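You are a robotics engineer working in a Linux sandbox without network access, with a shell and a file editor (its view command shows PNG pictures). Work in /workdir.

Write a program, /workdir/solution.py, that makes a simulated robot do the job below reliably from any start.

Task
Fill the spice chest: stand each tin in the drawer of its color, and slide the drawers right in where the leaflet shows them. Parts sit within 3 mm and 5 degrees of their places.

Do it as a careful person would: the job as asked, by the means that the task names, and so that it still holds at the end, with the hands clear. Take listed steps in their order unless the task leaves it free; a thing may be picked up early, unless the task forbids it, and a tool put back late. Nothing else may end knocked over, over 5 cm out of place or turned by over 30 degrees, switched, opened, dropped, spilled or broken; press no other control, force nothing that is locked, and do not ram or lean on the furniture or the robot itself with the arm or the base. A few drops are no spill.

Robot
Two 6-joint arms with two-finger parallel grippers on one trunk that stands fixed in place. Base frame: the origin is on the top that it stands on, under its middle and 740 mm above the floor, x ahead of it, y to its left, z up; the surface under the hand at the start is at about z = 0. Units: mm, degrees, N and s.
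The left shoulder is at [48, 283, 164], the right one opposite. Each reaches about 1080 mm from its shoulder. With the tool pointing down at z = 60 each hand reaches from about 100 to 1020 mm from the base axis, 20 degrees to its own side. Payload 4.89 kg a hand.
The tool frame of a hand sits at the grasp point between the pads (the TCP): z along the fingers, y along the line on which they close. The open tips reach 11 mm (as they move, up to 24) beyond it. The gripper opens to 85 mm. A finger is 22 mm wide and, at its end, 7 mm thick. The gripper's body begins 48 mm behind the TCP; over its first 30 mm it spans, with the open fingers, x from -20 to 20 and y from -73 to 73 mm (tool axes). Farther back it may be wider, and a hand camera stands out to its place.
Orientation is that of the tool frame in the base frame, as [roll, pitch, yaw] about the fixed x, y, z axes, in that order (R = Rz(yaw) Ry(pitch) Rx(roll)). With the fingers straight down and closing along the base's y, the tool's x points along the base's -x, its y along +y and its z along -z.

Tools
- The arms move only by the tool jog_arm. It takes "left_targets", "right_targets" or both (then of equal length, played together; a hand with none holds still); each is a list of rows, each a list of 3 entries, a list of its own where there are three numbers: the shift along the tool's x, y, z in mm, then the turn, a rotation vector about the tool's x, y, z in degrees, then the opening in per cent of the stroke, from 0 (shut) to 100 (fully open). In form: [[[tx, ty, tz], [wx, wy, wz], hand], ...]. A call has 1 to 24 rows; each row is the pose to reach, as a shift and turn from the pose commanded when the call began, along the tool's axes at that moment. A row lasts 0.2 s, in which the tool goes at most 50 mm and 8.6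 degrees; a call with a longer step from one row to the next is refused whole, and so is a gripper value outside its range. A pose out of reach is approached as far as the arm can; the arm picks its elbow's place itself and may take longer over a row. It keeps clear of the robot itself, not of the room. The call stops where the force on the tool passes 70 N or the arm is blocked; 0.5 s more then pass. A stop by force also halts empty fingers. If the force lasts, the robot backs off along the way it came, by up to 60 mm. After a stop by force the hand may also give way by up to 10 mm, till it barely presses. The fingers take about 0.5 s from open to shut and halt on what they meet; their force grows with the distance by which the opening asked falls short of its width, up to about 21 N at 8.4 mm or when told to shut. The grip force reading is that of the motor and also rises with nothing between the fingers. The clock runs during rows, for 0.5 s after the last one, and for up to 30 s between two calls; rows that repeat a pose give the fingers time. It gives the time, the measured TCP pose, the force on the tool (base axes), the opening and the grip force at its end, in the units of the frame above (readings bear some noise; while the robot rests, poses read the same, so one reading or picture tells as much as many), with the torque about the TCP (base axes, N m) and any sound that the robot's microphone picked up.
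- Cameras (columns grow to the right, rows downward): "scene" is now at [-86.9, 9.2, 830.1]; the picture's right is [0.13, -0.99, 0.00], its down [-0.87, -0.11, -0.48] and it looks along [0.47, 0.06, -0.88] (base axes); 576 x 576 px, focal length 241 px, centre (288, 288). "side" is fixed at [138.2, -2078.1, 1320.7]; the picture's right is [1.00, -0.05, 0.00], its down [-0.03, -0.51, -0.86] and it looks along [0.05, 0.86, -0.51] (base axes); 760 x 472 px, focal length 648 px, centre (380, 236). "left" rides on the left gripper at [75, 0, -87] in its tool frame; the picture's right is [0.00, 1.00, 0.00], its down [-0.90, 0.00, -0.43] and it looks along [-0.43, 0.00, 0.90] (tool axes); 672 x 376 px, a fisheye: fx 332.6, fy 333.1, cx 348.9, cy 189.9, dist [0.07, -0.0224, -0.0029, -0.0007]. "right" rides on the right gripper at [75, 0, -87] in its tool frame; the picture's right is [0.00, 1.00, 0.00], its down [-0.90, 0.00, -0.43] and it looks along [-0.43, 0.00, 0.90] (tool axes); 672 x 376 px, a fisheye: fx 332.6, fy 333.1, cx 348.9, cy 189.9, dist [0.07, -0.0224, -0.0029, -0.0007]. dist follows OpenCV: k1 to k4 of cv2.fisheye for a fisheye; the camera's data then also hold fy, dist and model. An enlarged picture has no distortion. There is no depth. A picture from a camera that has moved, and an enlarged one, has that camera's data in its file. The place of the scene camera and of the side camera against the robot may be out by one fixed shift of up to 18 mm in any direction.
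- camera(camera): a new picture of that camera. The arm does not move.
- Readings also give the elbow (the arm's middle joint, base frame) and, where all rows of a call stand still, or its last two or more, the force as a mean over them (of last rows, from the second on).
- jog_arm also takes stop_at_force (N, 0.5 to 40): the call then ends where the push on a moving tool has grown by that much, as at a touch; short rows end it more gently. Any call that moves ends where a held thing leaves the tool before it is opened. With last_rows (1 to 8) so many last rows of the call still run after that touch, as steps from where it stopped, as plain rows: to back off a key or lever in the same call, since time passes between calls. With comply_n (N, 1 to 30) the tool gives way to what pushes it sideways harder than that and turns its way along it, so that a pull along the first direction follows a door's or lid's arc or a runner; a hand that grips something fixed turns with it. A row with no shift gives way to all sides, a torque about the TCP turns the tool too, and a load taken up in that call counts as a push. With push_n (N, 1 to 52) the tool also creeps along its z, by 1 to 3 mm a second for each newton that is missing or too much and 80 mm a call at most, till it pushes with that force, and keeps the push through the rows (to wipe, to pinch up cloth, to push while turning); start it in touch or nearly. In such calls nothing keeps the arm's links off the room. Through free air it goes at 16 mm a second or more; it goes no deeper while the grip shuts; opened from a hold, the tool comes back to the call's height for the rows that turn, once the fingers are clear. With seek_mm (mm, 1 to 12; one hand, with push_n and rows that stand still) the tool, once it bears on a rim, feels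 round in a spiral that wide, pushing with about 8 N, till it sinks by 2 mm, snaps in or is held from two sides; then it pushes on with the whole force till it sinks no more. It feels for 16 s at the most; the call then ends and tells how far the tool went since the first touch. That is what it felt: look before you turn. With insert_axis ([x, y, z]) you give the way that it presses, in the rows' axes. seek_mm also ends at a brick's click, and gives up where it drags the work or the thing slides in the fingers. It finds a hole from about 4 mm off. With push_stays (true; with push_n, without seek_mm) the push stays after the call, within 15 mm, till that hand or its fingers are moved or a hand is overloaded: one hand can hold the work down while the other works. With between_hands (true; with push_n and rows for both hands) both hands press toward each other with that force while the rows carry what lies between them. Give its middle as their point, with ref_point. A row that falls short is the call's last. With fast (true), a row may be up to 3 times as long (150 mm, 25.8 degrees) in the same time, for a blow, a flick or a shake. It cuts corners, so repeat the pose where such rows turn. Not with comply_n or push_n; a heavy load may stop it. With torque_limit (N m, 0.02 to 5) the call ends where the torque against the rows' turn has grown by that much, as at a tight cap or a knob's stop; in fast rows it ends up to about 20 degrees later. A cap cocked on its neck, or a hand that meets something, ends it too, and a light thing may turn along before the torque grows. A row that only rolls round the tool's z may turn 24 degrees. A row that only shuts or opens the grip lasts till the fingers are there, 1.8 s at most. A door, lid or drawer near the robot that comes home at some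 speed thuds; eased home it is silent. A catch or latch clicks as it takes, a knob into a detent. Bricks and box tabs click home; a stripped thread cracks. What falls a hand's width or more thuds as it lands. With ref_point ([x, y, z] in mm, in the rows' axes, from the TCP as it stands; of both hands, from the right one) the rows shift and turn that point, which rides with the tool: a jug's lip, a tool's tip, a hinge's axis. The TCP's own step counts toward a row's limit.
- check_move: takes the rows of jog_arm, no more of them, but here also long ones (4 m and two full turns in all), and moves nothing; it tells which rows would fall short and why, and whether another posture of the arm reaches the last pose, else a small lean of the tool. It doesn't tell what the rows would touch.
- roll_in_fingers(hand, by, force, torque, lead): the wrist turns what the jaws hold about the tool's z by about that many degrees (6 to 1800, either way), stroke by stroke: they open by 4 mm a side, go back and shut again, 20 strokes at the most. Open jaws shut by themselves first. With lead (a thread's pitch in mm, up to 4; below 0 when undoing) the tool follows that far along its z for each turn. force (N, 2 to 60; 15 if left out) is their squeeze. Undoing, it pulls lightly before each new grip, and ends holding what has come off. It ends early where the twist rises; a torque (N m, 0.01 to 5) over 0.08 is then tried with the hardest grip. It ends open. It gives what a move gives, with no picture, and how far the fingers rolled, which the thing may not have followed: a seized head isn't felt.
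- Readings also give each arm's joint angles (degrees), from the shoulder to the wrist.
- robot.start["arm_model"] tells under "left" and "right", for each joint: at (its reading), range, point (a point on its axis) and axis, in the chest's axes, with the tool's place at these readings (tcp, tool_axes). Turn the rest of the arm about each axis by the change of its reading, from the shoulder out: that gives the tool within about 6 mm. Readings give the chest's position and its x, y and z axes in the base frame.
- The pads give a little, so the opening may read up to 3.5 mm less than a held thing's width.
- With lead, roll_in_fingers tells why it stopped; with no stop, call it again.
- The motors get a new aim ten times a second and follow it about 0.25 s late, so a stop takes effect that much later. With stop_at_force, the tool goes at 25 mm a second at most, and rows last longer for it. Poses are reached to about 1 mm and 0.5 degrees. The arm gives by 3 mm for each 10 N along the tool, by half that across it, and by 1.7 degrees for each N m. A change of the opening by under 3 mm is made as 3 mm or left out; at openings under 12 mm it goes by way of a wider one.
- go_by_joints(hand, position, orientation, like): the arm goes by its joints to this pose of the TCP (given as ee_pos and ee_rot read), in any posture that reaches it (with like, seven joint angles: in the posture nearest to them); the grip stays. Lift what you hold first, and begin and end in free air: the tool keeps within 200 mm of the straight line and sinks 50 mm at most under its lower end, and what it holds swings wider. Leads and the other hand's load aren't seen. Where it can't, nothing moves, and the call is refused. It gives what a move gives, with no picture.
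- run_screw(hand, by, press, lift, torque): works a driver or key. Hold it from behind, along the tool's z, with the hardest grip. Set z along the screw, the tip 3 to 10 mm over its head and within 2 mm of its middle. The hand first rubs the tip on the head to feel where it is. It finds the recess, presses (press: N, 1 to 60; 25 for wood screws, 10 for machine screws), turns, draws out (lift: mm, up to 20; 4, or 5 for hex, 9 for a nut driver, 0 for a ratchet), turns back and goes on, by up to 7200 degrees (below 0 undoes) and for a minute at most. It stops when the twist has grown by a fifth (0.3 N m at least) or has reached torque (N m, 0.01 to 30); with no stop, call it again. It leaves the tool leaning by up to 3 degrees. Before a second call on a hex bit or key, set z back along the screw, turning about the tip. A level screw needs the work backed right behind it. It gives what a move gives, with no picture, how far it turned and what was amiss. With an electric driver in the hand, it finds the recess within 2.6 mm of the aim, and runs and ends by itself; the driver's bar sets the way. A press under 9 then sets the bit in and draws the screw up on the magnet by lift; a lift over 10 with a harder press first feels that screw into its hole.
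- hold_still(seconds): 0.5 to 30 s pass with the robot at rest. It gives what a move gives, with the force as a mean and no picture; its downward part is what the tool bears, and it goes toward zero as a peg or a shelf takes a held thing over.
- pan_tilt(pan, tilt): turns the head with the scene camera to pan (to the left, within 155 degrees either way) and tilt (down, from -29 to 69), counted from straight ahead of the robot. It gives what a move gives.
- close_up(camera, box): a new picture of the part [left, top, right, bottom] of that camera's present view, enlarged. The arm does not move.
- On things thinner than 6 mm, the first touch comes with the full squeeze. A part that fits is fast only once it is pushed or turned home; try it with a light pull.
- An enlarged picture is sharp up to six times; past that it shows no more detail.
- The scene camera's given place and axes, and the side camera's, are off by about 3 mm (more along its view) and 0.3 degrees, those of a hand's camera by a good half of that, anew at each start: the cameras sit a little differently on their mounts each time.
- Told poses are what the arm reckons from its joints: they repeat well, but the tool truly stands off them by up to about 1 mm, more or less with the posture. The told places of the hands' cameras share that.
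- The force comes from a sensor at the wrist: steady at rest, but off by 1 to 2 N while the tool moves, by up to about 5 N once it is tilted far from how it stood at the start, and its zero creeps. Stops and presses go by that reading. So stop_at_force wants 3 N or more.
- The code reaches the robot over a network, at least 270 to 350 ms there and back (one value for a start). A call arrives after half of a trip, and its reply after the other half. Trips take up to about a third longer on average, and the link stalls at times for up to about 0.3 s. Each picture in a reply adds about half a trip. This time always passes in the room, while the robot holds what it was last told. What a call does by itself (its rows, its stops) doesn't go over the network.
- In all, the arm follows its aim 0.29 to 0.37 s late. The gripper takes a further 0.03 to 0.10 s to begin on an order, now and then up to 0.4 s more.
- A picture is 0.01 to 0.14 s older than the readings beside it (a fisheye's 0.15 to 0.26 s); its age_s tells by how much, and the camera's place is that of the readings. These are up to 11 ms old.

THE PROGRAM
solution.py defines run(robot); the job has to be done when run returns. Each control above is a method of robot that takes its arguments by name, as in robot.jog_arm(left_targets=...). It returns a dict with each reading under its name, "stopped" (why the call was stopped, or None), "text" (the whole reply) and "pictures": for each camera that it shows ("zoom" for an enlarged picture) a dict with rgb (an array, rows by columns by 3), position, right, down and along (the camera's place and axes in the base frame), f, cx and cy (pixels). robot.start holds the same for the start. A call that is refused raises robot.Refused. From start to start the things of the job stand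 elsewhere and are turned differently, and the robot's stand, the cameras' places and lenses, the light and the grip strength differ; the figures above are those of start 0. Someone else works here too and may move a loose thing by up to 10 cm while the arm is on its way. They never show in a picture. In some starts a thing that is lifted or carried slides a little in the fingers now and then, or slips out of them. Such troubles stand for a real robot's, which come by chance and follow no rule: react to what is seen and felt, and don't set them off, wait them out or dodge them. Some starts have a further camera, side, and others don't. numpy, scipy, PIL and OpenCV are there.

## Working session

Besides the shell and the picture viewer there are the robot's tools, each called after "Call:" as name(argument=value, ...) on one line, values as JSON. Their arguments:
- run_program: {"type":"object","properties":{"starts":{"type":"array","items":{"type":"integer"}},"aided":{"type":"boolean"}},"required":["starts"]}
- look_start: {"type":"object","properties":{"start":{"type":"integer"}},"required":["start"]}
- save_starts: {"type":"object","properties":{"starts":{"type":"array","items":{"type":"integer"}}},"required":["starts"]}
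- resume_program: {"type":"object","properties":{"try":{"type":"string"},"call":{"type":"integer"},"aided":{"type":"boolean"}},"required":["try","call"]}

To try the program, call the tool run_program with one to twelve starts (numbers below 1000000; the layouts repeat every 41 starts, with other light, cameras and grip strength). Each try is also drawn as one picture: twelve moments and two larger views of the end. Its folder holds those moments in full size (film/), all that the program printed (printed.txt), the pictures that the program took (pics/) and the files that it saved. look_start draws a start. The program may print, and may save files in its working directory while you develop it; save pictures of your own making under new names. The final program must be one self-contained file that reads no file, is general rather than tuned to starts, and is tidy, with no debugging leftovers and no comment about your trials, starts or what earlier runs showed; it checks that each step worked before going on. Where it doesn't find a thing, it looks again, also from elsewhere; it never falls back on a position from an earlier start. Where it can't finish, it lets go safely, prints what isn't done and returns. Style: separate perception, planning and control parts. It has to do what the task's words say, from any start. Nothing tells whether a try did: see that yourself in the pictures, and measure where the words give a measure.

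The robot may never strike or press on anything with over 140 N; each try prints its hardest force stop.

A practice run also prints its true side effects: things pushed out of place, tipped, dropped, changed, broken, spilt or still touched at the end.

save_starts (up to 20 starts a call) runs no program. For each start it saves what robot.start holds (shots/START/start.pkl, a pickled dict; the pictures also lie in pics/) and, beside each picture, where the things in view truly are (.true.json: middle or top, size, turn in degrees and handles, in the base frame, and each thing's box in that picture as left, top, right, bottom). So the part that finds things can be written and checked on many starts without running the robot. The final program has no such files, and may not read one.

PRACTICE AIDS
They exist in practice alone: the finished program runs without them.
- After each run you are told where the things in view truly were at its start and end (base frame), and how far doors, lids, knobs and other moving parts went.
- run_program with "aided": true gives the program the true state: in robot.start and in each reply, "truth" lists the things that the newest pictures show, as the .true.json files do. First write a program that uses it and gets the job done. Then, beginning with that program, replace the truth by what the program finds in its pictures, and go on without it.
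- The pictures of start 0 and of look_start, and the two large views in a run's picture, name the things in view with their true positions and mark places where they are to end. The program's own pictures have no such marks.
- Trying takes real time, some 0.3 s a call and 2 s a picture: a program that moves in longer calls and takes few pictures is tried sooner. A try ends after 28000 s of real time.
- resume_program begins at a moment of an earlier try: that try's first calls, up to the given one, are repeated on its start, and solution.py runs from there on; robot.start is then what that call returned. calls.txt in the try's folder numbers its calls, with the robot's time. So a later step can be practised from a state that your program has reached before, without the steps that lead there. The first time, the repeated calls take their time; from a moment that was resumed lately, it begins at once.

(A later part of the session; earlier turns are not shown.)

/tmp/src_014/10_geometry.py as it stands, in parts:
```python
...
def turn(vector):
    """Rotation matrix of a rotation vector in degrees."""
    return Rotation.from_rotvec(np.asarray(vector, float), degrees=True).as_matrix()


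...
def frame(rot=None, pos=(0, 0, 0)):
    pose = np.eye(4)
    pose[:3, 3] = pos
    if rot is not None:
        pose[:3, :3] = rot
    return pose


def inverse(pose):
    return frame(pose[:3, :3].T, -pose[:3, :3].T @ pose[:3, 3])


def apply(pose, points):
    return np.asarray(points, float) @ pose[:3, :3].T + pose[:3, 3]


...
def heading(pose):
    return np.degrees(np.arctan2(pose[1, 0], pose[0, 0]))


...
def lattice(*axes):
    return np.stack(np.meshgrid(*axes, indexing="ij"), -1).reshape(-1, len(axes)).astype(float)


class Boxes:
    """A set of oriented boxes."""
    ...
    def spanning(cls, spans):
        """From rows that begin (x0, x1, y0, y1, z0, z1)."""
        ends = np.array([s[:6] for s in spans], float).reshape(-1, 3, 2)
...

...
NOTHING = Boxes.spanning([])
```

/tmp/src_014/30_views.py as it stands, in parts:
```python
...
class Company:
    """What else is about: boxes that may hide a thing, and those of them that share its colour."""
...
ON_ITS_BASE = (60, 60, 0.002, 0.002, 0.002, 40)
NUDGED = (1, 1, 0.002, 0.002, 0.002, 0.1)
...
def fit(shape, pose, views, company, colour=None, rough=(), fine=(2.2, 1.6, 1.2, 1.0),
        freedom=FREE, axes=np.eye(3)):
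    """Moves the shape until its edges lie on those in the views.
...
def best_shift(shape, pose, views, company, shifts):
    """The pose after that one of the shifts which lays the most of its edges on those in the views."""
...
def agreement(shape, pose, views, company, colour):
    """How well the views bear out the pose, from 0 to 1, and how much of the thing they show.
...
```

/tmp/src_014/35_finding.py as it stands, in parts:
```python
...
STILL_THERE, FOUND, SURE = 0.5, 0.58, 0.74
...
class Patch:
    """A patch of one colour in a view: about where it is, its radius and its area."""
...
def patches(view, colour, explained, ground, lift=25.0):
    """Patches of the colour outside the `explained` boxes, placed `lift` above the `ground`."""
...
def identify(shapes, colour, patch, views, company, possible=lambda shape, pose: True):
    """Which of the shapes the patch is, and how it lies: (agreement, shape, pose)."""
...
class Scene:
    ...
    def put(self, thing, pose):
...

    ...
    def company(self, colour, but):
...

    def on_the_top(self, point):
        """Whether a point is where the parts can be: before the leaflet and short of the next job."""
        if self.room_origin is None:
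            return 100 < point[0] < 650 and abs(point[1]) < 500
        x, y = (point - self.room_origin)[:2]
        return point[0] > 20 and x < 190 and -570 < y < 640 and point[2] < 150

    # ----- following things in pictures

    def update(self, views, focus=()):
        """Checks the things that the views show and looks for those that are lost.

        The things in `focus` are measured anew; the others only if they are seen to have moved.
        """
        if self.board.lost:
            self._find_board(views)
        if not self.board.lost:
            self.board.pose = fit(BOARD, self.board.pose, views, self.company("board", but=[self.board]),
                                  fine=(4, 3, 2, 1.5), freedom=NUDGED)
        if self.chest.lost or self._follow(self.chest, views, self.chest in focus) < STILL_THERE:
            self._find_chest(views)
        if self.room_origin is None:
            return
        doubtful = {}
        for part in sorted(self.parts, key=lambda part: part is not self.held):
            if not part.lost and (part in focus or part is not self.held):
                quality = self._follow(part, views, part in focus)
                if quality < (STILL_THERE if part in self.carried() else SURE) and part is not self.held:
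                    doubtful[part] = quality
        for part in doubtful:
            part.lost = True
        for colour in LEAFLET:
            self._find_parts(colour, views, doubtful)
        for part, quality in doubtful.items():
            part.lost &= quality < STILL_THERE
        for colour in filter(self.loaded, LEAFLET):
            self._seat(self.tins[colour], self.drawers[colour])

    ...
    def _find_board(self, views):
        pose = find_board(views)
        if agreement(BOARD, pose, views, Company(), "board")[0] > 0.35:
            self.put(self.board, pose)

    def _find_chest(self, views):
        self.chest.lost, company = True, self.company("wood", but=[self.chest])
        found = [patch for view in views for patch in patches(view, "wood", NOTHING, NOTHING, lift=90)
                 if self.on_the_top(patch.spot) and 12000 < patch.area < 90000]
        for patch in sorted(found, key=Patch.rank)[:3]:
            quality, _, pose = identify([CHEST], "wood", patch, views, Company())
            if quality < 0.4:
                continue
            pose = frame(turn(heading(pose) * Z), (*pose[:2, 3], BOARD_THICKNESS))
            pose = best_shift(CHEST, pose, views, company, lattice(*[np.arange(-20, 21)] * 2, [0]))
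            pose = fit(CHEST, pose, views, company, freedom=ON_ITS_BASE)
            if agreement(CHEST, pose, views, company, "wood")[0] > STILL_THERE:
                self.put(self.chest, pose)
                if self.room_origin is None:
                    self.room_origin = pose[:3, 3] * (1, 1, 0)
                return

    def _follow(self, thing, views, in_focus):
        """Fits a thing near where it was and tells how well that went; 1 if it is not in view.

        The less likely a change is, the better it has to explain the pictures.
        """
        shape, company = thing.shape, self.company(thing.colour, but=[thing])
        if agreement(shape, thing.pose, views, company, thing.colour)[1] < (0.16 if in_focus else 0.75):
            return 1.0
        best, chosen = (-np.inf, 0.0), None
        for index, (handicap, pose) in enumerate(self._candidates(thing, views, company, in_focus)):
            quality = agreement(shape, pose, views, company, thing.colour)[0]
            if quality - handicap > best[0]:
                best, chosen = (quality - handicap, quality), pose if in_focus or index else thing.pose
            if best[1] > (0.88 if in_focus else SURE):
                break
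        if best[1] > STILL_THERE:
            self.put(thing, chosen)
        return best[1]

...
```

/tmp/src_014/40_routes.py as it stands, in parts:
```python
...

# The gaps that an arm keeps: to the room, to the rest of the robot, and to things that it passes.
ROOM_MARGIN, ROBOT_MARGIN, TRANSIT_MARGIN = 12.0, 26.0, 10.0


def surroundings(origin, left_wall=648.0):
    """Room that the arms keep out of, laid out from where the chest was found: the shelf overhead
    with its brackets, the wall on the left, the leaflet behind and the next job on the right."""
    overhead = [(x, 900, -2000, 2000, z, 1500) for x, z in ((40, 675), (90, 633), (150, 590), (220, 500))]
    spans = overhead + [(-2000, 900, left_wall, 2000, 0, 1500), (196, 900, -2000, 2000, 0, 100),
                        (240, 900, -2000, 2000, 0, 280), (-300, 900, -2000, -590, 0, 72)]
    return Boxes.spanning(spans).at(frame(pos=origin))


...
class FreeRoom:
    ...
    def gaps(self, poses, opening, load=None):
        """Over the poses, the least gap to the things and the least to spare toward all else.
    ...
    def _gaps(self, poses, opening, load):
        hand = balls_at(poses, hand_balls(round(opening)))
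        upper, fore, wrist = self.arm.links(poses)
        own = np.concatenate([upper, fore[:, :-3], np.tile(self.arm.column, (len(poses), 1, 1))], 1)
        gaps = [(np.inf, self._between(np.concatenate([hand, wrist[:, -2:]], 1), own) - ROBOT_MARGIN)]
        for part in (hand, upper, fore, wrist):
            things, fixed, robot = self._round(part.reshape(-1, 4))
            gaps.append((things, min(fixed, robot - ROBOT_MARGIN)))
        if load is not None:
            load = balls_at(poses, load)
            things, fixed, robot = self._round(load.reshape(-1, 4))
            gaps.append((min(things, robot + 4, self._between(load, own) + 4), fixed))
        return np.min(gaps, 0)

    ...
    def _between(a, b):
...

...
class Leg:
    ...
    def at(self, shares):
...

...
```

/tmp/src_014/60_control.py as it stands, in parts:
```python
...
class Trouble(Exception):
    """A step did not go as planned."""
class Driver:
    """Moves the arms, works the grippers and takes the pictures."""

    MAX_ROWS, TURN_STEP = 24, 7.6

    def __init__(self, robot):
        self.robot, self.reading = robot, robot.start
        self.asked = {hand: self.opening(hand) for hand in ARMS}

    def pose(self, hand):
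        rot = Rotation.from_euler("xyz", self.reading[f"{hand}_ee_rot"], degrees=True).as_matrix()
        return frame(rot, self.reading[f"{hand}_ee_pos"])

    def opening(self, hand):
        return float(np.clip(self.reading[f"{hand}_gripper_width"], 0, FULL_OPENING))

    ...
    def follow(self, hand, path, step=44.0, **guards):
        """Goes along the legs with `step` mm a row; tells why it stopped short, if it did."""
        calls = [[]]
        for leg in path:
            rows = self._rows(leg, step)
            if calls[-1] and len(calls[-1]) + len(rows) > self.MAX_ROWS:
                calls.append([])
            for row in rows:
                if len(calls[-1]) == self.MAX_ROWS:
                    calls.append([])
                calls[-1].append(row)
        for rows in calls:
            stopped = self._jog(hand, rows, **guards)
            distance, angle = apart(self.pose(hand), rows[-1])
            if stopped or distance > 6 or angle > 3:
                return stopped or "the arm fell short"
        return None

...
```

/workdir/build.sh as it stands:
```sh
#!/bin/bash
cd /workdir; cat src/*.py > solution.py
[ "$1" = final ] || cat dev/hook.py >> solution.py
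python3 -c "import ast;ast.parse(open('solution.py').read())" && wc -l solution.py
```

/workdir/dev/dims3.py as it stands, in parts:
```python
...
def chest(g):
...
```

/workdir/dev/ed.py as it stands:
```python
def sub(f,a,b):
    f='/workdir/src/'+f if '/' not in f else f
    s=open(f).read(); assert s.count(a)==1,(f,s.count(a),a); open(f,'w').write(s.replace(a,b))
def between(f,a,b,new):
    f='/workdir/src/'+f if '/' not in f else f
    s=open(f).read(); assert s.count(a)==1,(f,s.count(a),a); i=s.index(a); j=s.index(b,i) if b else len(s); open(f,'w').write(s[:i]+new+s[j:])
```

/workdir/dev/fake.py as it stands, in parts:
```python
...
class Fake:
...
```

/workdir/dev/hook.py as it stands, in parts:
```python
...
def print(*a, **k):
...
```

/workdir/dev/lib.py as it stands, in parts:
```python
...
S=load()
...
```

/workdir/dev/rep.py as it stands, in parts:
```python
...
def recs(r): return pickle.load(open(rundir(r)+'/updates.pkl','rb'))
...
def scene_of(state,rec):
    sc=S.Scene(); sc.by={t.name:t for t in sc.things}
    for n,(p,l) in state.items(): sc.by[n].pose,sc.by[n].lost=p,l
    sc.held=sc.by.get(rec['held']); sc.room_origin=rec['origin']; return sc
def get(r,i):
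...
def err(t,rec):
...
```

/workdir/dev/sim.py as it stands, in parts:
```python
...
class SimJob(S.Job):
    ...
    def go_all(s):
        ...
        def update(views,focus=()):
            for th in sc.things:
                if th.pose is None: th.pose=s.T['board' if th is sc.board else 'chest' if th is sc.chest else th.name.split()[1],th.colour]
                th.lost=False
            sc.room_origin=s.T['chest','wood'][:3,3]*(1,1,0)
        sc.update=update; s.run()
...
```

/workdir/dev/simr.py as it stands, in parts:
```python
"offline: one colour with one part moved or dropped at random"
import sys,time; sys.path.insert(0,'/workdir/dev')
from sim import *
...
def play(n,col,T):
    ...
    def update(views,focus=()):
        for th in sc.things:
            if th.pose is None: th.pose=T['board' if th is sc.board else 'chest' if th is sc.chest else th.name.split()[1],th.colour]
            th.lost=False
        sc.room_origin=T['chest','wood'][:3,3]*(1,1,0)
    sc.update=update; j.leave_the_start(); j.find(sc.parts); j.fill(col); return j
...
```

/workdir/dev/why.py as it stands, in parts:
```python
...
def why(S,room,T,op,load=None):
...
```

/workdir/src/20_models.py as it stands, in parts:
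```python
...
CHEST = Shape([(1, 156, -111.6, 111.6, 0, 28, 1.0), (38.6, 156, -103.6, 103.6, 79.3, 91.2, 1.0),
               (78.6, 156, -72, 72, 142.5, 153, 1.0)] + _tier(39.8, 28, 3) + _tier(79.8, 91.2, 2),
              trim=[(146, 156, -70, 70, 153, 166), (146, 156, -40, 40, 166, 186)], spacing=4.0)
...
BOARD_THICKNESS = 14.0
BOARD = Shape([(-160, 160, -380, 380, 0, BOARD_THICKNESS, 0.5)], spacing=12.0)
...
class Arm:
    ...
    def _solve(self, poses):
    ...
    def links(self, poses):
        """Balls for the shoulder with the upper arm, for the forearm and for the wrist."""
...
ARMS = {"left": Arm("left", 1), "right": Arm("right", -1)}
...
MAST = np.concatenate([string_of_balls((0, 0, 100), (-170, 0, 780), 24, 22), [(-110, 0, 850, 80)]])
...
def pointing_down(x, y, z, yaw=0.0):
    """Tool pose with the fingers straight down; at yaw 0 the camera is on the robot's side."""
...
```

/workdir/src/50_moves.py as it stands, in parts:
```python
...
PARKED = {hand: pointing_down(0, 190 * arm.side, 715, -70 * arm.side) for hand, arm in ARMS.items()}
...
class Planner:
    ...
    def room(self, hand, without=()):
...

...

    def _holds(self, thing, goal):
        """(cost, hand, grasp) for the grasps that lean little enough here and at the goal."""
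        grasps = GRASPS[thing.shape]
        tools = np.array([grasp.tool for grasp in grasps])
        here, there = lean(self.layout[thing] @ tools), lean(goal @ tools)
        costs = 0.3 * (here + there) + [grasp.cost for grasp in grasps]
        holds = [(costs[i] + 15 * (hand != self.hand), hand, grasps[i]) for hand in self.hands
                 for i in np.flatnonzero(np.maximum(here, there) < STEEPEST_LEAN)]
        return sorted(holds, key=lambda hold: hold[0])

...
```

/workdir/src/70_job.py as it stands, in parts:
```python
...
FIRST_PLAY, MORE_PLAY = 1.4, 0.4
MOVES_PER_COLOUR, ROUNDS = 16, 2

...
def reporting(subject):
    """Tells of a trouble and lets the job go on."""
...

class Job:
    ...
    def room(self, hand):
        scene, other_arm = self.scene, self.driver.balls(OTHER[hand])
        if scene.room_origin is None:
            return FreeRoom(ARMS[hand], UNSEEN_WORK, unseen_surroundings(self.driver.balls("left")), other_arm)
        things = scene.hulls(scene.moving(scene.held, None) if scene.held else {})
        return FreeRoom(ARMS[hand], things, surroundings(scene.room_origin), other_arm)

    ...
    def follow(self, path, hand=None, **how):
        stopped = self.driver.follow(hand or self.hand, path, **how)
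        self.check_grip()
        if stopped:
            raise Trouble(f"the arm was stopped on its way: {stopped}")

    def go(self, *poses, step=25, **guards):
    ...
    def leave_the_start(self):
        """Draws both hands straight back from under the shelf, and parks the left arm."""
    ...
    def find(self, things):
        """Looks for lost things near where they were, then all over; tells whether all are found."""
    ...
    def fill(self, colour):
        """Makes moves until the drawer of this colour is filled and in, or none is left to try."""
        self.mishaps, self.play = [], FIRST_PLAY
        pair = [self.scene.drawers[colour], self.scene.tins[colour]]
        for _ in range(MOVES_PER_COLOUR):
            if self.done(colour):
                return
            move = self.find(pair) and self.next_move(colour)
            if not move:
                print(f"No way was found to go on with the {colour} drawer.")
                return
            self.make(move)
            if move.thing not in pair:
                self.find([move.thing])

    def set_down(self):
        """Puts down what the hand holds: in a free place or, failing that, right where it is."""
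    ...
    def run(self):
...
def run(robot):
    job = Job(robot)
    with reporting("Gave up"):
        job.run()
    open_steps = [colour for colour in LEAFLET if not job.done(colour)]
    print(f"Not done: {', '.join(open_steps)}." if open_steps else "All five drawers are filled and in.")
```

```bash
cd /workdir; cat > /tmp/e.py <<'E'
import sys; sys.path.insert(0,'/workdir/dev')
from ed import *
f='src/40_routes.py'
sub(f,'''# The gaps that an arm keeps: to the room, to the rest of the robot, and to things that it passes.
ROOM_MARGIN, ROBOT_MARGIN, TRANSIT_MARGIN = 12.0, 26.0, 10.0
''','''# The gaps that an arm keeps: to the room, to the rest of the robot, to things that it passes,
# and with its elbow to the mast.
ROOM_MARGIN, ROBOT_MARGIN, TRANSIT_MARGIN, ELBOW_MARGIN = 12.0, 26.0, 10.0, 42.0
''')
between(f,'''    """Room that the arms keep out of''','''UNSEEN_WORK''','''    """Room that the arms keep out of, laid out from the middle of the board: the shelf overhead
    with its brackets, the wall on the left, the leaflet behind and the next job on the right."""
    overhead = [(x, 900, -2000, 2000, z, 1500) for x, z in ((22, 675), (72, 633), (132, 590), (202, 500))]
    spans = overhead + [(-2000, 900, left_wall, 2000, 0, 1500), (178, 900, -2000, 2000, 0, 100),
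                        (222, 900, -2000, 2000, 0, 280), (-318, 900, -2000, -590, 0, 72)]
    return Boxes.spanning(spans).at(frame(pos=origin))


def unseen_surroundings(left_arm):
    """The same at its tightest, for as long as the board is not found. Where the left arm is, is free."""
    extent = (left_arm[:, 1] + left_arm[:, 3]).max()
    return surroundings((298, 0, 0), max(648.0, extent + ROOM_MARGIN + TRANSIT_MARGIN))


''')
sub(f,'''        gaps = [(np.inf, self._between(np.concatenate([hand, wrist[:, -2:]], 1), own) - ROBOT_MARGIN)]
''','''        gaps = [(np.inf, self._between(np.concatenate([hand, wrist[:, -2:]], 1), own) - ROBOT_MARGIN),
                (np.inf, self._between(fore[:, :3], MAST[None]) - ELBOW_MARGIN)]
''')
f='src/35_finding.py'
sub(f,'''        if self.room_origin is None:
            return 100 < point[0] < 650 and abs(point[1]) < 500
        x, y = (point - self.room_origin)[:2]
        return point[0] > 20 and x < 190 and -570 < y < 640 and point[2] < 150
''','''        x, y = (point - self.room_origin)[:2]
        return point[0] > 20 and x < 172 and -570 < y < 640 and point[2] < 150

    def over_the_board(self, point):
        return np.all(np.abs(apply(inverse(self.board.pose), point)[:2]) < BOARD.high[:2])
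''')
sub(f,'''        if not self.board.lost:
            self.board.pose = fit(BOARD, self.board.pose, views, self.company("board", but=[self.board]),
                                  fine=(4, 3, 2, 1.5), freedom=NUDGED)
''','''        if self.board.lost:
            return
        self.board.pose = fit(BOARD, self.board.pose, views, self.company("board", but=[self.board]),
                              fine=(4, 3, 2, 1.5), freedom=NUDGED)
''')
between(f,'''    def _find_chest(self''','''    def _follow(self''','''    def _find_chest(self, views):
        """Tries the wooden patches on the board, and takes the best fit that stands on it."""
        self.chest.lost, company, best = True, self.company("wood", but=[self.chest]), FOUND
        found = [patch for view in views for patch in patches(view, "wood", NOTHING, NOTHING, lift=90)
                 if self.over_the_board(patch.spot) and 12000 < patch.area < 90000]
        for patch in sorted(found, key=Patch.rank)[:5]:
            pose = identify([CHEST], "wood", patch, views, Company(),
                            lambda shape, pose: self.over_the_board(apply(pose, shape.middle)))[2]
            if pose is None:
                continue
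            pose = frame(turn(heading(pose) * Z), (*pose[:2, 3], BOARD_THICKNESS))
            pose = best_shift(CHEST, pose, views, company, lattice(*[np.arange(-20, 21)] * 2, [0]))
            pose = fit(CHEST, pose, views, company, freedom=ON_ITS_BASE)
            quality = agreement(CHEST, pose, views, company, "wood")[0]
            if quality > best:
                best = quality
                self.put(self.chest, pose)
            if best > SURE:
                break
        if self.room_origin is None and not self.chest.lost:
            self.room_origin = self.board.pose[:3, 3]

''')
f='src/50_moves.py'
sub(f,'''        holds = [(costs[i] + 15 * (hand != self.hand), hand, grasps[i]) for hand in self.hands
''','''        first = self._first_hand(apply(self.layout[thing], thing.shape.middle), goal[:3, 3])
        holds = [(costs[i] + 15 * (hand != first), hand, grasps[i]) for hand in self.hands
''')
sub(f,'''    def _holds(self''','''    def _first_hand(self, *places):
        """The hand that is out, unless more has gone wrong for it near these places."""
        def mishaps(hand):
            return sum(hand == other and np.linalg.norm(pose[:3, 3] - places, axis=1).min() < 70
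                       for other, pose in self.mishaps)

        return min(self.hands, key=lambda hand: mishaps(hand) // 2)

    def _holds(self''')
f='src/60_control.py'
sub(f,'''    """Moves the arms, works the grippers and takes the pictures."""

    MAX_ROWS, TURN_STEP = 24, 7.6
''','''    """Moves the arms, works the grippers and takes the pictures.

    Once an arm has knocked against something, all moves are slow and end at a light touch.
    """

    MAX_ROWS, TURN_STEP, LIGHT_TOUCH = 24, 7.6, 12.0
''')
sub(f,'''        self.asked = {hand: self.opening(hand) for hand in ARMS}
''','''        self.asked = {hand: self.opening(hand) for hand in ARMS}
        self.knocks = 0
''')
sub(f,'''        calls = [[]]
        for leg in path:''','''        if self.knocks:
            guards.setdefault("stop_at_force", self.LIGHT_TOUCH)
        calls = [[]]
        for leg in path:''')
f='src/70_job.py'
sub(f,'''        if stopped:
            raise Trouble(f"the arm was stopped on its way: {stopped}")''','''        if stopped:
            self.driver.knocks += bool(self.driver.reading["stopped"])
            raise Trouble(f"the arm was stopped on its way: {stopped}")''')
sub(f,'''MOVES_PER_COLOUR, ROUNDS = 16, 2''','''MOVES_PER_COLOUR, ROUNDS, MOST_KNOCKS = 16, 2, 3''')
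sub(f,'''                return
            move = self.find(pair)''','''                return
            if self.driver.knocks > MOST_KNOCKS:
                raise Trouble("the arm keeps meeting something")
            move = self.find(pair)''')
sub(f,'''        job.run()
    open_steps''','''        job.run()
    with reporting("Letting go"):
        job.set_down()
    open_steps''')
sub('dev/sim.py',"sc.room_origin=s.T['chest','wood'][:3,3]*(1,1,0)","sc.room_origin=s.T['board','board'][:3,3]*(1,1,0)")
sub('dev/simr.py',"sc.room_origin=T['chest','wood'][:3,3]*(1,1,0)","sc.room_origin=T['board','board'][:3,3]*(1,1,0)")
sub('dev/rep.py',"sc.room_origin=rec['origin']; return sc","sc.room_origin=None if rec['origin'] is None else sc.board.pose[:3,3]; return sc")
E
python3 /tmp/e.py; ./build.sh; grep -h "STOP" runs/01[1-7]*/log.txt | sed 's/.*STOP stopped in row [0-9]* ([a-z]* hand): //' | cut -c1-45 | sed 's/[0-9.]*//g' | sort | uniq -c
cat > dev/first.py <<'E'
"first survey of recorded runs, replayed"
import sys; sys.path.insert(0,'/workdir/dev')
from rep import *
for d in sys.argv[1:]:
    d='/workdir/'+d; t0=time.time(); V,sc,f,rec=get(d,0); sc.update(V); recs.cache_clear()
    q=S.agreement(S.CHEST,sc.chest.pose,V,sc.company('wood',[sc.chest]),'wood')[0] if not sc.chest.lost else -1
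    qb=S.agreement(S.BOARD,sc.board.pose,V,S.Company(),'board')[0]
    E=[(np.linalg.norm(err(t,rec)[:3]),t.name) for t in sc.parts if not t.lost and err(t,rec) is not None]
    print(d[14:],f"{time.time()-t0:.0f}s board q{qb:.2f}",(sc.board.middle-sc.chest.middle)[:2].round(),f"chest q{q:.2f}",err(sc.chest,rec)[[0,1,3]].round(1),'worst %.1f %s'%max(E),[t.name for t in sc.parts if t.lost],flush=True)
E
export OMP_NUM_THREADS=1 OPENBLAS_NUM_THREADS=1; (python3 dev/first.py runs/017* runs/013* > /tmp/a.txt 2>&1 & python3 dev/first.py runs/012* runs/014* > /tmp/b.txt 2>&1; wait); cat /tmp/a.txt /tmp/b.txt
```

```text
2282 solution.py
    789 the force on the tool changed by as much as w
      1 the force on the tool passed its limit at 
     12 the force on the tool passed its limit at  
     27 the held thing left the tool; the commanded p
017_start16 11s board q0.82 [-60.  -0.] chest q0.78 [ 0.6 -0.1  0.1] worst 1.6 cream tin []
017_start17 7s board q0.80 [-60.  -0.] chest q0.84 [-0.3 -0.6 -0. ] worst 1.8 blue drawer []
017_start20 12s board q0.89 [-60.  -0.] chest q0.81 [ 0.6  0.4 -0. ] worst 1.5 red drawer []
017_start21 7s board q0.82 [-60.   1.] chest q0.81 [ 3.   0.6 -0.4] worst 4.0 red tin []
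017_start22 10s board q0.80 [-61.   0.] chest q0.84 [ 1.4 -0.2 -0.1] worst 1.5 green tin []
017_start23 12s board q0.82 [-60.   1.] chest q0.79 [ 0.3 -1.  -0.2] worst 1.0 yellow drawer []
017_start24 14s board q0.87 [-60.   1.] chest q0.77 [-0.9  1.4 -0.4] worst 3.5 blue drawer []
017_start26 21s board q0.84 [-61.   1.] chest q0.81 [1.9 2.1 0. ] worst 3.3 red tin []
017_start27 12s board q0.86 [-60.   1.] chest q0.78 [ 0.5 -1.  -0.4] worst 2.3 green tin []
017_start28 11s board q0.83 [-61.  -0.] chest q0.85 [ 0.7 -0.3 -0. ] worst 1.0 blue drawer []
017_start29 14s board q0.82 [-61.   0.] chest q0.81 [-0.1  0.2 -0.1] worst 1.2 yellow drawer []
017_start8 12s board q0.84 [-61.   0.] chest q0.83 [-0.8  0.4 -0.1] worst 1.5 blue tin []
013_start12 11s board q0.87 [-59.   0.] chest q0.81 [ 2.7 -0.7  0.1] worst 3.4 yellow tin []
013_start18 9s board q0.82 [-60.   1.] chest q0.80 [0.6 2.1 0. ] worst 2.9 yellow tin []
013_start25 12s board q0.88 [-60.   0.] chest q0.85 [ 1.5 -0.6 -0.2] worst 1.8 red tin []
013_start31 16s board q0.83 [-61.   0.] chest q0.78 [0.9 0.3 0.1] worst 1.5 red drawer []
013_start35 14s board q0.86 [-60.   0.] chest q0.77 [1.1 0.5 0. ] worst 8.2 blue drawer []
013_start4 11s board q0.80 [-59.  -1.] chest q0.81 [-0.1 -0.7  0.1] worst 1.7 yellow drawer []
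012_start0 8s board q0.84 [-60.  -0.] chest q0.83 [-0.1 -0.   0.1] worst 1.5 blue drawer []
012_start19 26s board q0.81 [-61.  -1.] chest q0.79 [ 1.  -0.7  0.2] worst 1.9 cream drawer []
012_start7 12s board q0.86 [-60.   1.] chest q0.82 [ 0.1  0.3 -0.2] worst 1.3 blue drawer []
014_start1 8s board q0.85 [-60.   1.] chest q0.81 [ 0.8  0.5 -0.3] worst 2.9 green tin []
014_start10 9s board q0.90 [-60.   0.] chest q0.82 [ 0.  -0.8 -0. ] worst 1.1 blue drawer []
014_start11 11s board q0.87 [-60.   0.] chest q0.81 [ 0.8  0.5 -0. ] worst 1.7 yellow tin []
014_start13 8s board q0.85 [-61.   1.] chest q0.82 [ 2.1  1.7 -0. ] worst 2.7 red tin []
014_start14 15s board q0.83 [-60.  -1.] chest q0.76 [1.8 0.8 0.2] worst 3.6 yellow tin []
014_start15 11s board q0.86 [-60.  -0.] chest q0.83 [ 0.9 -0.5 -0. ] worst 2.2 green tin []
014_start2 9s board q0.81 [-60.  -1.] chest q0.80 [-0.6 -1.1  0.3] worst 2.0 green drawer []
014_start3 12s board q0.82 [-60.  -0.] chest q0.83 [-1.   0.8 -0. ] worst 1.9 yellow tin []
014_start5 13s board q0.87 [-60.   1.] chest q0.77 [ 0.9  1.6 -0.3] worst 2.9 green tin []
014_start6 11s board q0.84 [-61.   1.] chest q0.82 [-0.   1.  -0.2] worst 2.0 green drawer []
014_start8 11s board q0.84 [-60.   0.] chest q0.83 [-1.1  0.3 -0.1] worst 1.6 blue tin []
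014_start9 10s board q0.85 [-60.  -0.] chest q0.81 [-0.   0.2  0.2] worst 1.3 yellow drawer []
```

```bash
cd /workdir; python3 - <<'E'
import sys; sys.path.insert(0,'/workdir/dev')
from ed import *
sub('src/35_finding.py','"board")[0] > 0.35:','"board")[0] > FOUND:')
E
./build.sh; grep -h -A3 "held thing left" runs/01[1-7]*/log.txt | grep -c slipped; export OMP_NUM_THREADS=1 OPENBLAS_NUM_THREADS=1; ( (timeout 300 python3 dev/simr.py move $(seq 200 299) | grep -E "FAIL|bad|\['" > /tmp/a.txt 2>&1; timeout 270 python3 dev/simr.py drop $(seq 1300 1369) | grep -E "FAIL|bad|\['" >> /tmp/a.txt 2>&1) &  (timeout 560 python3 dev/sim.py $(seq 0 40) > /tmp/b.txt 2>&1) ; wait); cat /tmp/a.txt | cut -c1-260; grep -c " OK" /tmp/b.txt; grep -v " OK" /tmp/b.txt
```

```text
2282 solution.py
27
205 L 2 FAIL 1 s tin cream [ 387. -158.   36.] up [0. 0. 1.] yaw -2 there is no free way for the arm []
237 L 2 FAIL 0 s tin green [198. 340.  36.] up [0. 0. 1.] yaw -89 there is no free way for the arm []
274 L 2 FAIL 0 s drawer green [221.  30.  42.] up [0. 0. 1.] yaw 21 there is no free way for the arm []
move bad 3 of 100
1321 L 2 FAIL 0 s tin blue [278.  25.  36.] up [ 0.  0. -1.] yaw 166 there is no free way for the arm []
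1325 L 2 FAIL 0 s tin cream [ 441. -104.   36.] up [0. 0. 1.] yaw -61 there is no free way for the arm []
1334 L 19 OK 8 s tin green [215. 301.  41.] up [1. 0. 0.] yaw -163 stage:gdR stage:gtR stage:gtL(w38,c0,l45) stage:gtL(w38,c0,l45) stage:gtR stage:gtL(w38,c0,l45) seat:gtR ins:gdR Pr ['Green tin: there is no free way for the arm.']
1338 L 2 FAIL 0 s tin cream [271.  36.  33.] up [0. 1. 0.] yaw 114 there is no free way for the arm []
1342 L 2 FAIL 0 s drawer cream [235. 163.  52.] up [ 0.4  0.  -0.9] yaw -8 there is no free way for the arm []
1345 L 2 FAIL 0 s drawer red [ 134. -102.   46.] up [0.9 0.  0.4] yaw -50 there is no free way for the arm []
drop bad 5 of 70
40
2 TROUBLE there is no free way for the arm
2 FAIL 0 s calls 3 pics 0 
```

```bash
cd /workdir; cat > /tmp/c.py <<'E'
import sys; sys.path.insert(0,'/workdir/dev')
from sim import *
for n in (0,41,82,1,42,2):
    st=Fake(n).start; print(n,st['left_ee_pos'],st['right_ee_pos'],st['left_ee_rot'],st['right_ee_rot'])
j=SimJob(2)
try: j.leave_the_start()
except S.Trouble as e: print(e)
for h in S.ARMS:
    T=j.driver.pose(h); r=j.room(h); print(h,T[:3,3].round(),r.gaps(T,85),why(S,r,T,85),'| park',r.gaps(S.PARKED[h],85),why(S,r,S.PARKED[h],85), r._between(r.arm.links(T)[1][:,:3],S.MAST[None]))
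A=np.array([[*Fake(n).start['left_ee_pos'],*Fake(n).start['right_ee_pos']] for n in range(41)]); print(A.min(0),A.max(0))
E
python3 /tmp/c.py
```

```text
0 [582.8, 240.5, 308.8] [364.1, -134.7, 389.0] [-180.0, 0.1, 180.0] [179.8, -0.1, 180.0]
41 [505.7, 243.0, 298.3] [448.6, -156.5, 362.8] [180.0, 0.0, 180.0] [180.0, 0.1, 180.0]
82 [522.7, 203.3, 342.5] [633.8, -351.1, 312.9] [-180.0, 0.0, -180.0] [-179.9, 0.0, 179.9]
1 [604.5, 320.1, 311.7] [653.4, -282.1, 311.9] [180.0, 0.0, 179.9] [-180.0, 0.0, 180.0]
42 [542.8, 303.0, 302.6] [653.7, -282.2, 302.5] [-180.0, 0.0, -180.0] [-180.0, 0.0, 179.9]
2 [605.4, 481.5, 362.3] [372.4, -110.8, 383.0] [180.0, 0.0, -180.0] [-180.0, 0.0, 180.0]
there is no free way for the arm
left [250. 481. 362.] [14.04 -2.14] upper-thing[345.   0.  44.]:14 fore-robot[-81.   0. 424.]:28 | park [30. 30.] self:54 upper-thing[345.   0.  44.]:69 39.85822946153442
right [   0. -190.  715.] [30. 30.] self:54 upper-thing[345.   0.  44.]:69 | park [30. 30.] self:54 upper-thing[345.   0.  44.]:69 322.1868510675442
[ 152.3    8.2  278.2  348.7 -476.5  271.4] [605.9 664.9 405.  653.9  37.  407.2]
```

```bash
cd /workdir; cat > /tmp/c.py <<'E'
import sys; sys.path.insert(0,'/workdir/dev')
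from pfit import *
np.set_printoptions(suppress=True,linewidth=170)
def seg(P,a,b):
    t=np.clip((P-a)@(b-a)/((b-a)@(b-a)),0,1); return np.linalg.norm(P-(a+t[:,None]*(b-a)),axis=1)
m0,m1=np.array([0,0,100.]),np.array([-170,0,780.])
def feat(arm,T):
    _,inw,knee,wrist,centre=[x[0] for x in arm._solve(T[None])]; off=138*inw
    L=lambda a,b: np.linspace(a,b,40)
    return [seg((knee+off)[None],m0,m1)[0],seg(L(arm.base+off,knee+off),m0,m1).min(),seg(L(knee,wrist-.92*off),m0,m1).min(),seg(L(wrist-off,wrist),m0,m1).min(),seg(L(wrist,centre),m0,m1).min(),*(knee+off)]
R=[]
for d in D:
    if d['kind']=='skip': continue
    f=feat(S.ARMS[d['hand']],d['B'])
    if f[0]<150: R.append((d['kind']!='ok',*f,*d['B'][:3,3]))
R=np.array(R,float); print('edge? elbowTip upper fore w1 w2 | elbowtip xyz | tcp'); print(R[np.argsort(R[:,1])].round(0)[:50])
for p in ((236,445.5,77.9),(231.2,442.9,131.3),(226.7,440.4,134.6),(235.5,444.8,63.9),(235.2,444.7,154.1),(236,445.5,50)): print(p,np.round(feat(S.ARMS['right'],S.pointing_down(*p))))
print(np.round(feat(S.ARMS['left'],S.pointing_down(250,481,362))))
E
python3 /tmp/c.py
```

```text
edge? elbowTip upper fore w1 w2 | elbowtip xyz | tcp
[[   0.   89.   89.  212.  442.  442.  -86.  -89.  426.  186. -470.  142.]
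 [   1.  104.  104.  230.  354.  354.   11.   55.  418.  234. -472.  163.]
 [   1.  107.  107.  236.  369.  369.   17.  -52.  415.  217.  274.  119.]
 [   0.  108.  108.  232.  342.  342.   12.   59.  424.  205. -288.   69.]
 [   1.  111.  111.  237.  336.  336.   20.  -54.  417.  220.  406.   54.]
 [   0.  111.  111.  222.  313.  313.   -3.   77.  444.  217. -281.   91.]
 [   0.  112.  112.  244.  373.  373.   34.   40.  398.  207. -336.   39.]
 [   1.  113.  112.  245.  374.  374.   34.   40.  398.  227. -303.   45.]
 [   0.  114.  114.  246.  374.  374.   33.   43.  402.  123. -232.   59.]
 [   0.  114.  114.  243.  350.  350.   28.   50.  413.  214. -357.   33.]
 [   1.  115.  114.  249.  391.  391. -151.   78.  360.  229.  383.  179.]
 [   1.  115.  115.  224.  224.  224.   16.  -64.  431.  217.  407.   50.]
 [   1.  116.  116.  227.  298.  298.    4.   77.  444.  214. -326.   53.]
 [   1.  116.  116.  232.  309.  309.    8.   73.  440.  184. -265.   34.]
 [   1.  117.  115.  251.  386.  386.   46.   31.  383.  202. -420.   34.]
 [   1.  118.  118.  242.  326.  326.   22.   62.  429.  185. -176.   39.]
 [   1.  119.  119.  250.  439.  439. -113.  116.  442.  183.  454.  151.]
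 [   1.  120.  120.  245.  331.  331.   25.   61.  427.  217. -170.   52.]
 [   0.  120.  120.  252.  362.  362.   39.   45.  406.  169. -203.   31.]
 [   1.  122.  122.  246.  299.  299.   32.  -55.  421.  208.  479.   90.]
 [   1.  122.  122.  251.  341.  341.   37.   50.  413.  217. -463.   67.]
 [   1.  122.  122.  206.  252.  252.  -18. -100.  465.  229.  304.   94.]
 [   1.  123.  123.  158.  122.  122.  -33. -109.  470.  150.  322.   71.]
 [   1.  123.  123.  257.  387.  387.   43.  -44.  405.  183.  468.  112.]
 [   1.  124.  124.  253.  337.  337.   36.   53.  418.  235. -406.   38.]
 [   1.  125.  125.  208.  237.  237.  -15. -100.  467.  219.  268.   51.]
 [   0.  125.  125.  239.  317.  317.   10.  -81.  451.  149.  238.   62.]
 [   0.  125.  124.  258.  376.  376.   47.   41.  400.  207. -405.   39.]
 [   1.  125.  125.  255.  359.  359.   37.   53.  418.  191. -392.   50.]
 [   1.  125.  125.  251.  353.  353.   25.  -67.  436.  132.  291.   78.]
 [   1.  125.  125.  207.  267.  267.  -22.  105.  470.  180. -284.   93.]
 [   1.  126.  125.  259.  385.  385.   48.  -40.  399.  170.  213.   55.]
 [   1.  127.  127.  254.  348.  348.   30.  -64.  432.  210.  395.   77.]
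 [   0.  127.  127.  257.  379.  379.   31.  -63.  432.  197.  371.  147.]
 [   1.  128.  128.  204.  207.  207.  -13.  102.  469.  212. -299.   40.]
 [   1.  128.  128.  210.  260.  260.  -19. -106.  472.  162.  214.   66.]
 [   0.  129.  129.  255.  316.  316.   37.   58.  425.  222. -470.   86.]
 [   1.  129.  129.  234.  273.  273.    6.   89.  460.  106. -127.   25.]
 [   1.  129.  128.  262.  372.  372.   51.  -41.  400.  216.  397.   22.]
 [   1.  130.  130.  257.  345.  345.   34.   63.  432.  186. -379.   53.]
 [   1.  130.  130.  105.  479.  484.   46.  -49.  413.  222. -512.  135.]
 [   0.  131.  131.  264.  396.  396.   44.  -53.  418.  180.  334.  123.]
 [   1.  131.  131.  253.  343.  343.   20.  -80.  451.  202.  443.  161.]
 [   1.  132.  132.  208.  236.  236.  -18. -109.  475.  223.  221.   73.]
 [   0.  132.  129.  266.  406.  406.   59.  -35.  390.  176.  299.   55.]
 [   1.  132.  132.  205.  235.  235.  -21.  112.  477.  197. -194.   64.]
 [   0.  132.  132.  248.  304.  304.   19.   82.  453.  209. -343.   50.]
 [   0.  133.  133.  245.  295.  295.   16.   85.  456.  152. -278.   18.]
 [   0.  133.  133.  262.  376.  376.   33.  -68.  438.  193.  394.  154.]
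 [   0.  133.  133.  266.  397.  397.   44.   55.  422.  214. -406.  154.]]
(236, 445.5, 77.9) [122. 115. 254. 431. 431.  63. -14. 350.]
(231.2, 442.9, 131.3) [122. 116. 255. 434. 434.  59. -18. 359.]
(226.7, 440.4, 134.6) [121. 117. 255. 430. 430.  57. -21. 365.]
(235.5, 444.8, 63.9) [122. 115. 254. 428. 428.  63. -13. 349.]
(235.2, 444.7, 154.1) [122. 115. 254. 441. 441.  63. -13. 348.]
(236, 445.5, 50) [121. 114. 254. 427. 427.  63. -11. 345.]
[134. 134. 149. 501. 506.  23.  80. 451.]
```

Call:
save_starts(starts=[5001,5002,5003,5004,5005,5006,5007,5008,5009,5010,5011,5012,5013,5014,5015,5016,5017,5018,5019,5020])

```text
shots/5001: start.pkl, pics/000_scene.true.json, pics/000_right.true.json, pics/000_left.true.json, pics/000_side.true.json
shots/5002: start.pkl, pics/000_scene.true.json, pics/000_right.true.json, pics/000_left.true.json, pics/000_side.true.json
shots/5003: start.pkl, pics/000_scene.true.json, pics/000_right.true.json, pics/000_left.true.json, pics/000_side.true.json
shots/5004: start.pkl, pics/000_scene.true.json, pics/000_right.true.json, pics/000_left.true.json, pics/000_side.true.json
shots/5005: start.pkl, pics/000_scene.true.json, pics/000_right.true.json, pics/000_left.true.json, pics/000_side.true.json
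shots/5006: start.pkl, pics/000_scene.true.json, pics/000_right.true.json, pics/000_left.true.json, pics/000_side.true.json
shots/5007: start.pkl, pics/000_scene.true.json, pics/000_right.true.json, pics/000_left.true.json, pics/000_side.true.json
shots/5008: start.pkl, pics/000_scene.true.json, pics/000_right.true.json, pics/000_left.true.json, pics/000_side.true.json
shots/5009: start.pkl, pics/000_scene.true.json, pics/000_right.true.json, pics/000_left.true.json, pics/000_side.true.json
shots/5010: start.pkl, pics/000_scene.true.json, pics/000_right.true.json, pics/000_left.true.json, pics/000_side.true.json
shots/5011: start.pkl, pics/000_scene.true.json, pics/000_right.true.json, pics/000_left.true.json, pics/000_side.true.json
shots/5012: start.pkl, pics/000_scene.true.json, pics/000_right.true.json, pics/000_left.true.json, pics/000_side.true.json
shots/5013: start.pkl, pics/000_scene.true.json, pics/000_right.true.json, pics/000_left.true.json, pics/000_side.true.json
shots/5014: start.pkl, pics/000_scene.true.json, pics/000_right.true.json, pics/000_left.true.json, pics/000_side.true.json
shots/5015: start.pkl, pics/000_scene.true.json, pics/000_right.true.json, pics/000_left.true.json, pics/000_side.true.json
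shots/5016: start.pkl, pics/000_scene.true.json, pics/000_right.true.json, pics/000_left.true.json, pics/000_side.true.json
shots/5017: start.pkl, pics/000_scene.true.json, pics/000_right.true.json, pics/000_left.true.json, pics/000_side.true.json
shots/5018: start.pkl, pics/000_scene.true.json, pics/000_right.true.json, pics/000_left.true.json, pics/000_side.true.json
shots/5019: start.pkl, pics/000_scene.true.json, pics/000_right.true.json, pics/000_left.true.json, pics/000_side.true.json
shots/5020: start.pkl, pics/000_scene.true.json, pics/000_right.true.json, pics/000_left.true.json, pics/000_side.true.json
```

```bash
cd /workdir; python3 - <<'E'
import sys; sys.path.insert(0,'/workdir/dev')
from ed import *
sub('src/40_routes.py','self._between(fore[:, :3], MAST[None])','self._between(upper, MAST[None])')
sub('src/40_routes.py','and with its elbow to the mast.','and with its upper arm to the mast.')
sub('src/40_routes.py','TRANSIT_MARGIN, ELBOW_MARGIN =','TRANSIT_MARGIN, MAST_MARGIN =')
sub('src/40_routes.py','- ELBOW_MARGIN','- MAST_MARGIN')
E
./build.sh; cat > dev/leave.py <<'E'
import sys,os; sys.path.insert(0,'/workdir/dev')
from sim import *
N=sorted(int(x) for x in os.listdir('/workdir/shots') if x.isdigit())
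if __name__=='__main__':
  for n in N:
    j=SimJob(n); st=j.fake.start; c=j.T['chest','wood'][:3,3]; s=''
    try: j.leave_the_start()
    except S.Trouble as e: s=str(e)
    print(n,(c[:2]+(78,0)).round().astype(int).tolist(),np.round(st['left_ee_pos']).astype(int).tolist(),np.round(st['right_ee_pos']).astype(int).tolist(),round(st['left_ee_rot'][2])%360,round(st['right_ee_rot'][2])%360,'->',[round(j.driver.pose(h)[0,3]) for h in S.ARMS],s)
E
python3 dev/leave.py
```

```text
2282 solution.py
0 [408, 50] [583, 240, 309] [364, -135, 389] 180 180 -> [0, 230] 
1 [408, 100] [604, 320, 312] [653, -282, 312] 180 180 -> [0, 230] 
2 [408, 100] [605, 482, 362] [372, -111, 383] 180 180 -> [230, 0] there is no free way for the arm
3 [408, 0] [557, 69, 354] [455, -328, 394] 180 180 -> [0, 230] 
4 [408, 100] [534, 317, 304] [653, -282, 304] 180 180 -> [0, 230] 
5 [408, 100] [533, 301, 343] [375, -103, 398] 180 180 -> [0, 230] 
6 [408, 100] [476, 297, 374] [374, -107, 363] 180 180 -> [0, 230] 
7 [358, 50] [491, 271, 278] [513, -282, 278] 180 180 -> [0, 230] 
8 [408, 100] [532, 326, 326] [458, -125, 355] 180 180 -> [0, 230] 
9 [408, 0] [557, 66, 315] [578, -448, 359] 180 180 -> [0, 270] 
10 [408, 0] [465, 91, 385] [543, -353, 359] 180 180 -> [0, 230] 
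11 [408, 100] [581, 458, 346] [555, -83, 309] 180 180 -> [0, 230] 
12 [408, 0] [561, 8, 349] [349, -323, 407] 180 180 -> [0, 230] 
13 [408, 100] [354, 160, 405] [520, -213, 307] 180 180 -> [0, 230] 
14 [408, 0] [463, 105, 379] [617, -459, 343] 180 180 -> [0, 270] 
15 [408, 100] [412, 380, 397] [555, -87, 344] 180 180 -> [0, 230] 
16 [408, 0] [544, 136, 339] [572, -313, 375] 180 180 -> [0, 230] 
17 [408, 0] [551, 102, 278] [520, -348, 379] 180 180 -> [0, 230] 
18 [408, 0] [555, 84, 343] [654, -282, 272] 180 180 -> [0, 230] 
19 [408, 100] [544, 470, 306] [558, -51, 306] 180 180 -> [0, 230] 
20 [408, 150] [182, 654, 370] [560, -35, 332] 180 180 -> [0, 230] 
21 [408, 100] [508, 411, 337] [513, -282, 337] 180 180 -> [0, 230] 
22 [408, 100] [494, 346, 310] [458, -125, 355] 180 180 -> [0, 230] 
23 [408, 150] [156, 665, 343] [387, 35, 345] 180 180 -> [0, 0] 
24 [408, 100] [568, 301, 352] [375, -100, 383] 180 180 -> [0, 230] 
25 [408, 100] [572, 296, 344] [653, -282, 271] 180 180 -> [0, 230] 
26 [408, 100] [480, 291, 361] [461, -118, 324] 180 180 -> [0, 230] 
27 [408, 0] [557, 64, 355] [586, -476, 343] 180 180 -> [0, 270] 
28 [358, 100] [524, 296, 346] [447, -161, 325] 180 180 -> [0, 230] 
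29 [408, 100] [558, 353, 364] [375, -100, 368] 180 180 -> [0, 230] 
30 [408, 100] [491, 272, 351] [466, -91, 370] 180 180 -> [0, 230] 
31 [358, 0] [554, 84, 359] [487, -382, 319] 180 180 -> [0, 230] 
32 [408, 100] [606, 385, 369] [531, -180, 319] 180 180 -> [0, 230] 
33 [358, 100] [504, 246, 318] [513, -282, 318] 180 180 -> [0, 230] 
34 [408, 150] [170, 662, 367] [388, -18, 382] 180 180 -> [0, 0] 
35 [408, 50] [364, 137, 405] [654, -282, 272] 180 180 -> [0, 230] 
36 [358, 100] [530, 351, 338] [551, -105, 278] 180 180 -> [0, 230] 
37 [408, 100] [559, 360, 386] [527, -192, 320] 180 180 -> [0, 230] 
38 [408, 150] [152, 646, 393] [473, 37, 278] 180 180 -> [0, 0] 
39 [408, 100] [476, 296, 386] [386, -48, 392] 180 180 -> [0, 230] 
40 [358, 0] [544, 137, 303] [418, -225, 327] 180 180 -> [0, 230] 
41 [408, 50] [506, 243, 298] [449, -156, 363] 180 180 -> [0, 230] 
42 [408, 100] [543, 303, 303] [654, -282, 302] 180 180 -> [0, 230] 
82 [408, 50] [523, 203, 342] [634, -351, 313] 180 180 -> [0, 230] 
5001 [358, 0] [550, 109, 323] [336, -194, 393] 180 180 -> [0, 230] 
5002 [408, 50] [560, 237, 381] [364, -135, 386] 180 180 -> [0, 230] 
5003 [408, 100] [333, 200, 407] [654, -281, 272] 180 180 -> [0, 230] 
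5004 [408, 100] [336, 196, 401] [467, -84, 360] 180 180 -> [0, 230] 
5005 [408, 0] [557, 60, 321] [446, -340, 373] 180 180 -> [0, 230] 
5006 [408, 100] [486, 280, 304] [653, -282, 305] 180 180 -> [0, 230] 
5007 [408, 100] [502, 326, 335] [453, -143, 355] 180 180 -> [0, 230] 
5008 [408, 100] [339, 191, 404] [538, -160, 299] 180 180 -> [0, 230] 
5009 [358, 50] [554, 301, 350] [513, -282, 350] 180 180 -> [0, 230] 
5010 [408, 100] [354, 160, 405] [531, -182, 304] 180 180 -> [0, 230] 
5011 [408, 0] [552, 100, 334] [329, -207, 394] 180 180 -> [0, 230] 
5012 [408, 0] [555, 80, 362] [565, -432, 332] 180 180 -> [0, 290] 
5013 [408, 100] [589, 349, 379] [555, -79, 355] 180 180 -> [0, 230] 
5014 [408, 0] [558, 58, 312] [348, -324, 401] 180 180 -> [0, 230] 
5015 [408, 100] [361, 143, 392] [543, -142, 314] 180 180 -> [0, 230] 
5016 [408, 0] [544, 135, 362] [480, -384, 393] 180 180 -> [0, 230] 
5017 [408, 100] [632, 490, 330] [386, -46, 374] 180 180 -> [230, 0] there is no free way for the arm
5018 [408, 0] [463, 104, 375] [341, -186, 406] 180 180 -> [0, 230] 
5019 [408, 0] [540, 150, 334] [424, -214, 364] 180 180 -> [0, 230] 
5020 [408, 0] [559, 46, 384] [653, -282, 272] 180 180 -> [0, 230] 
```

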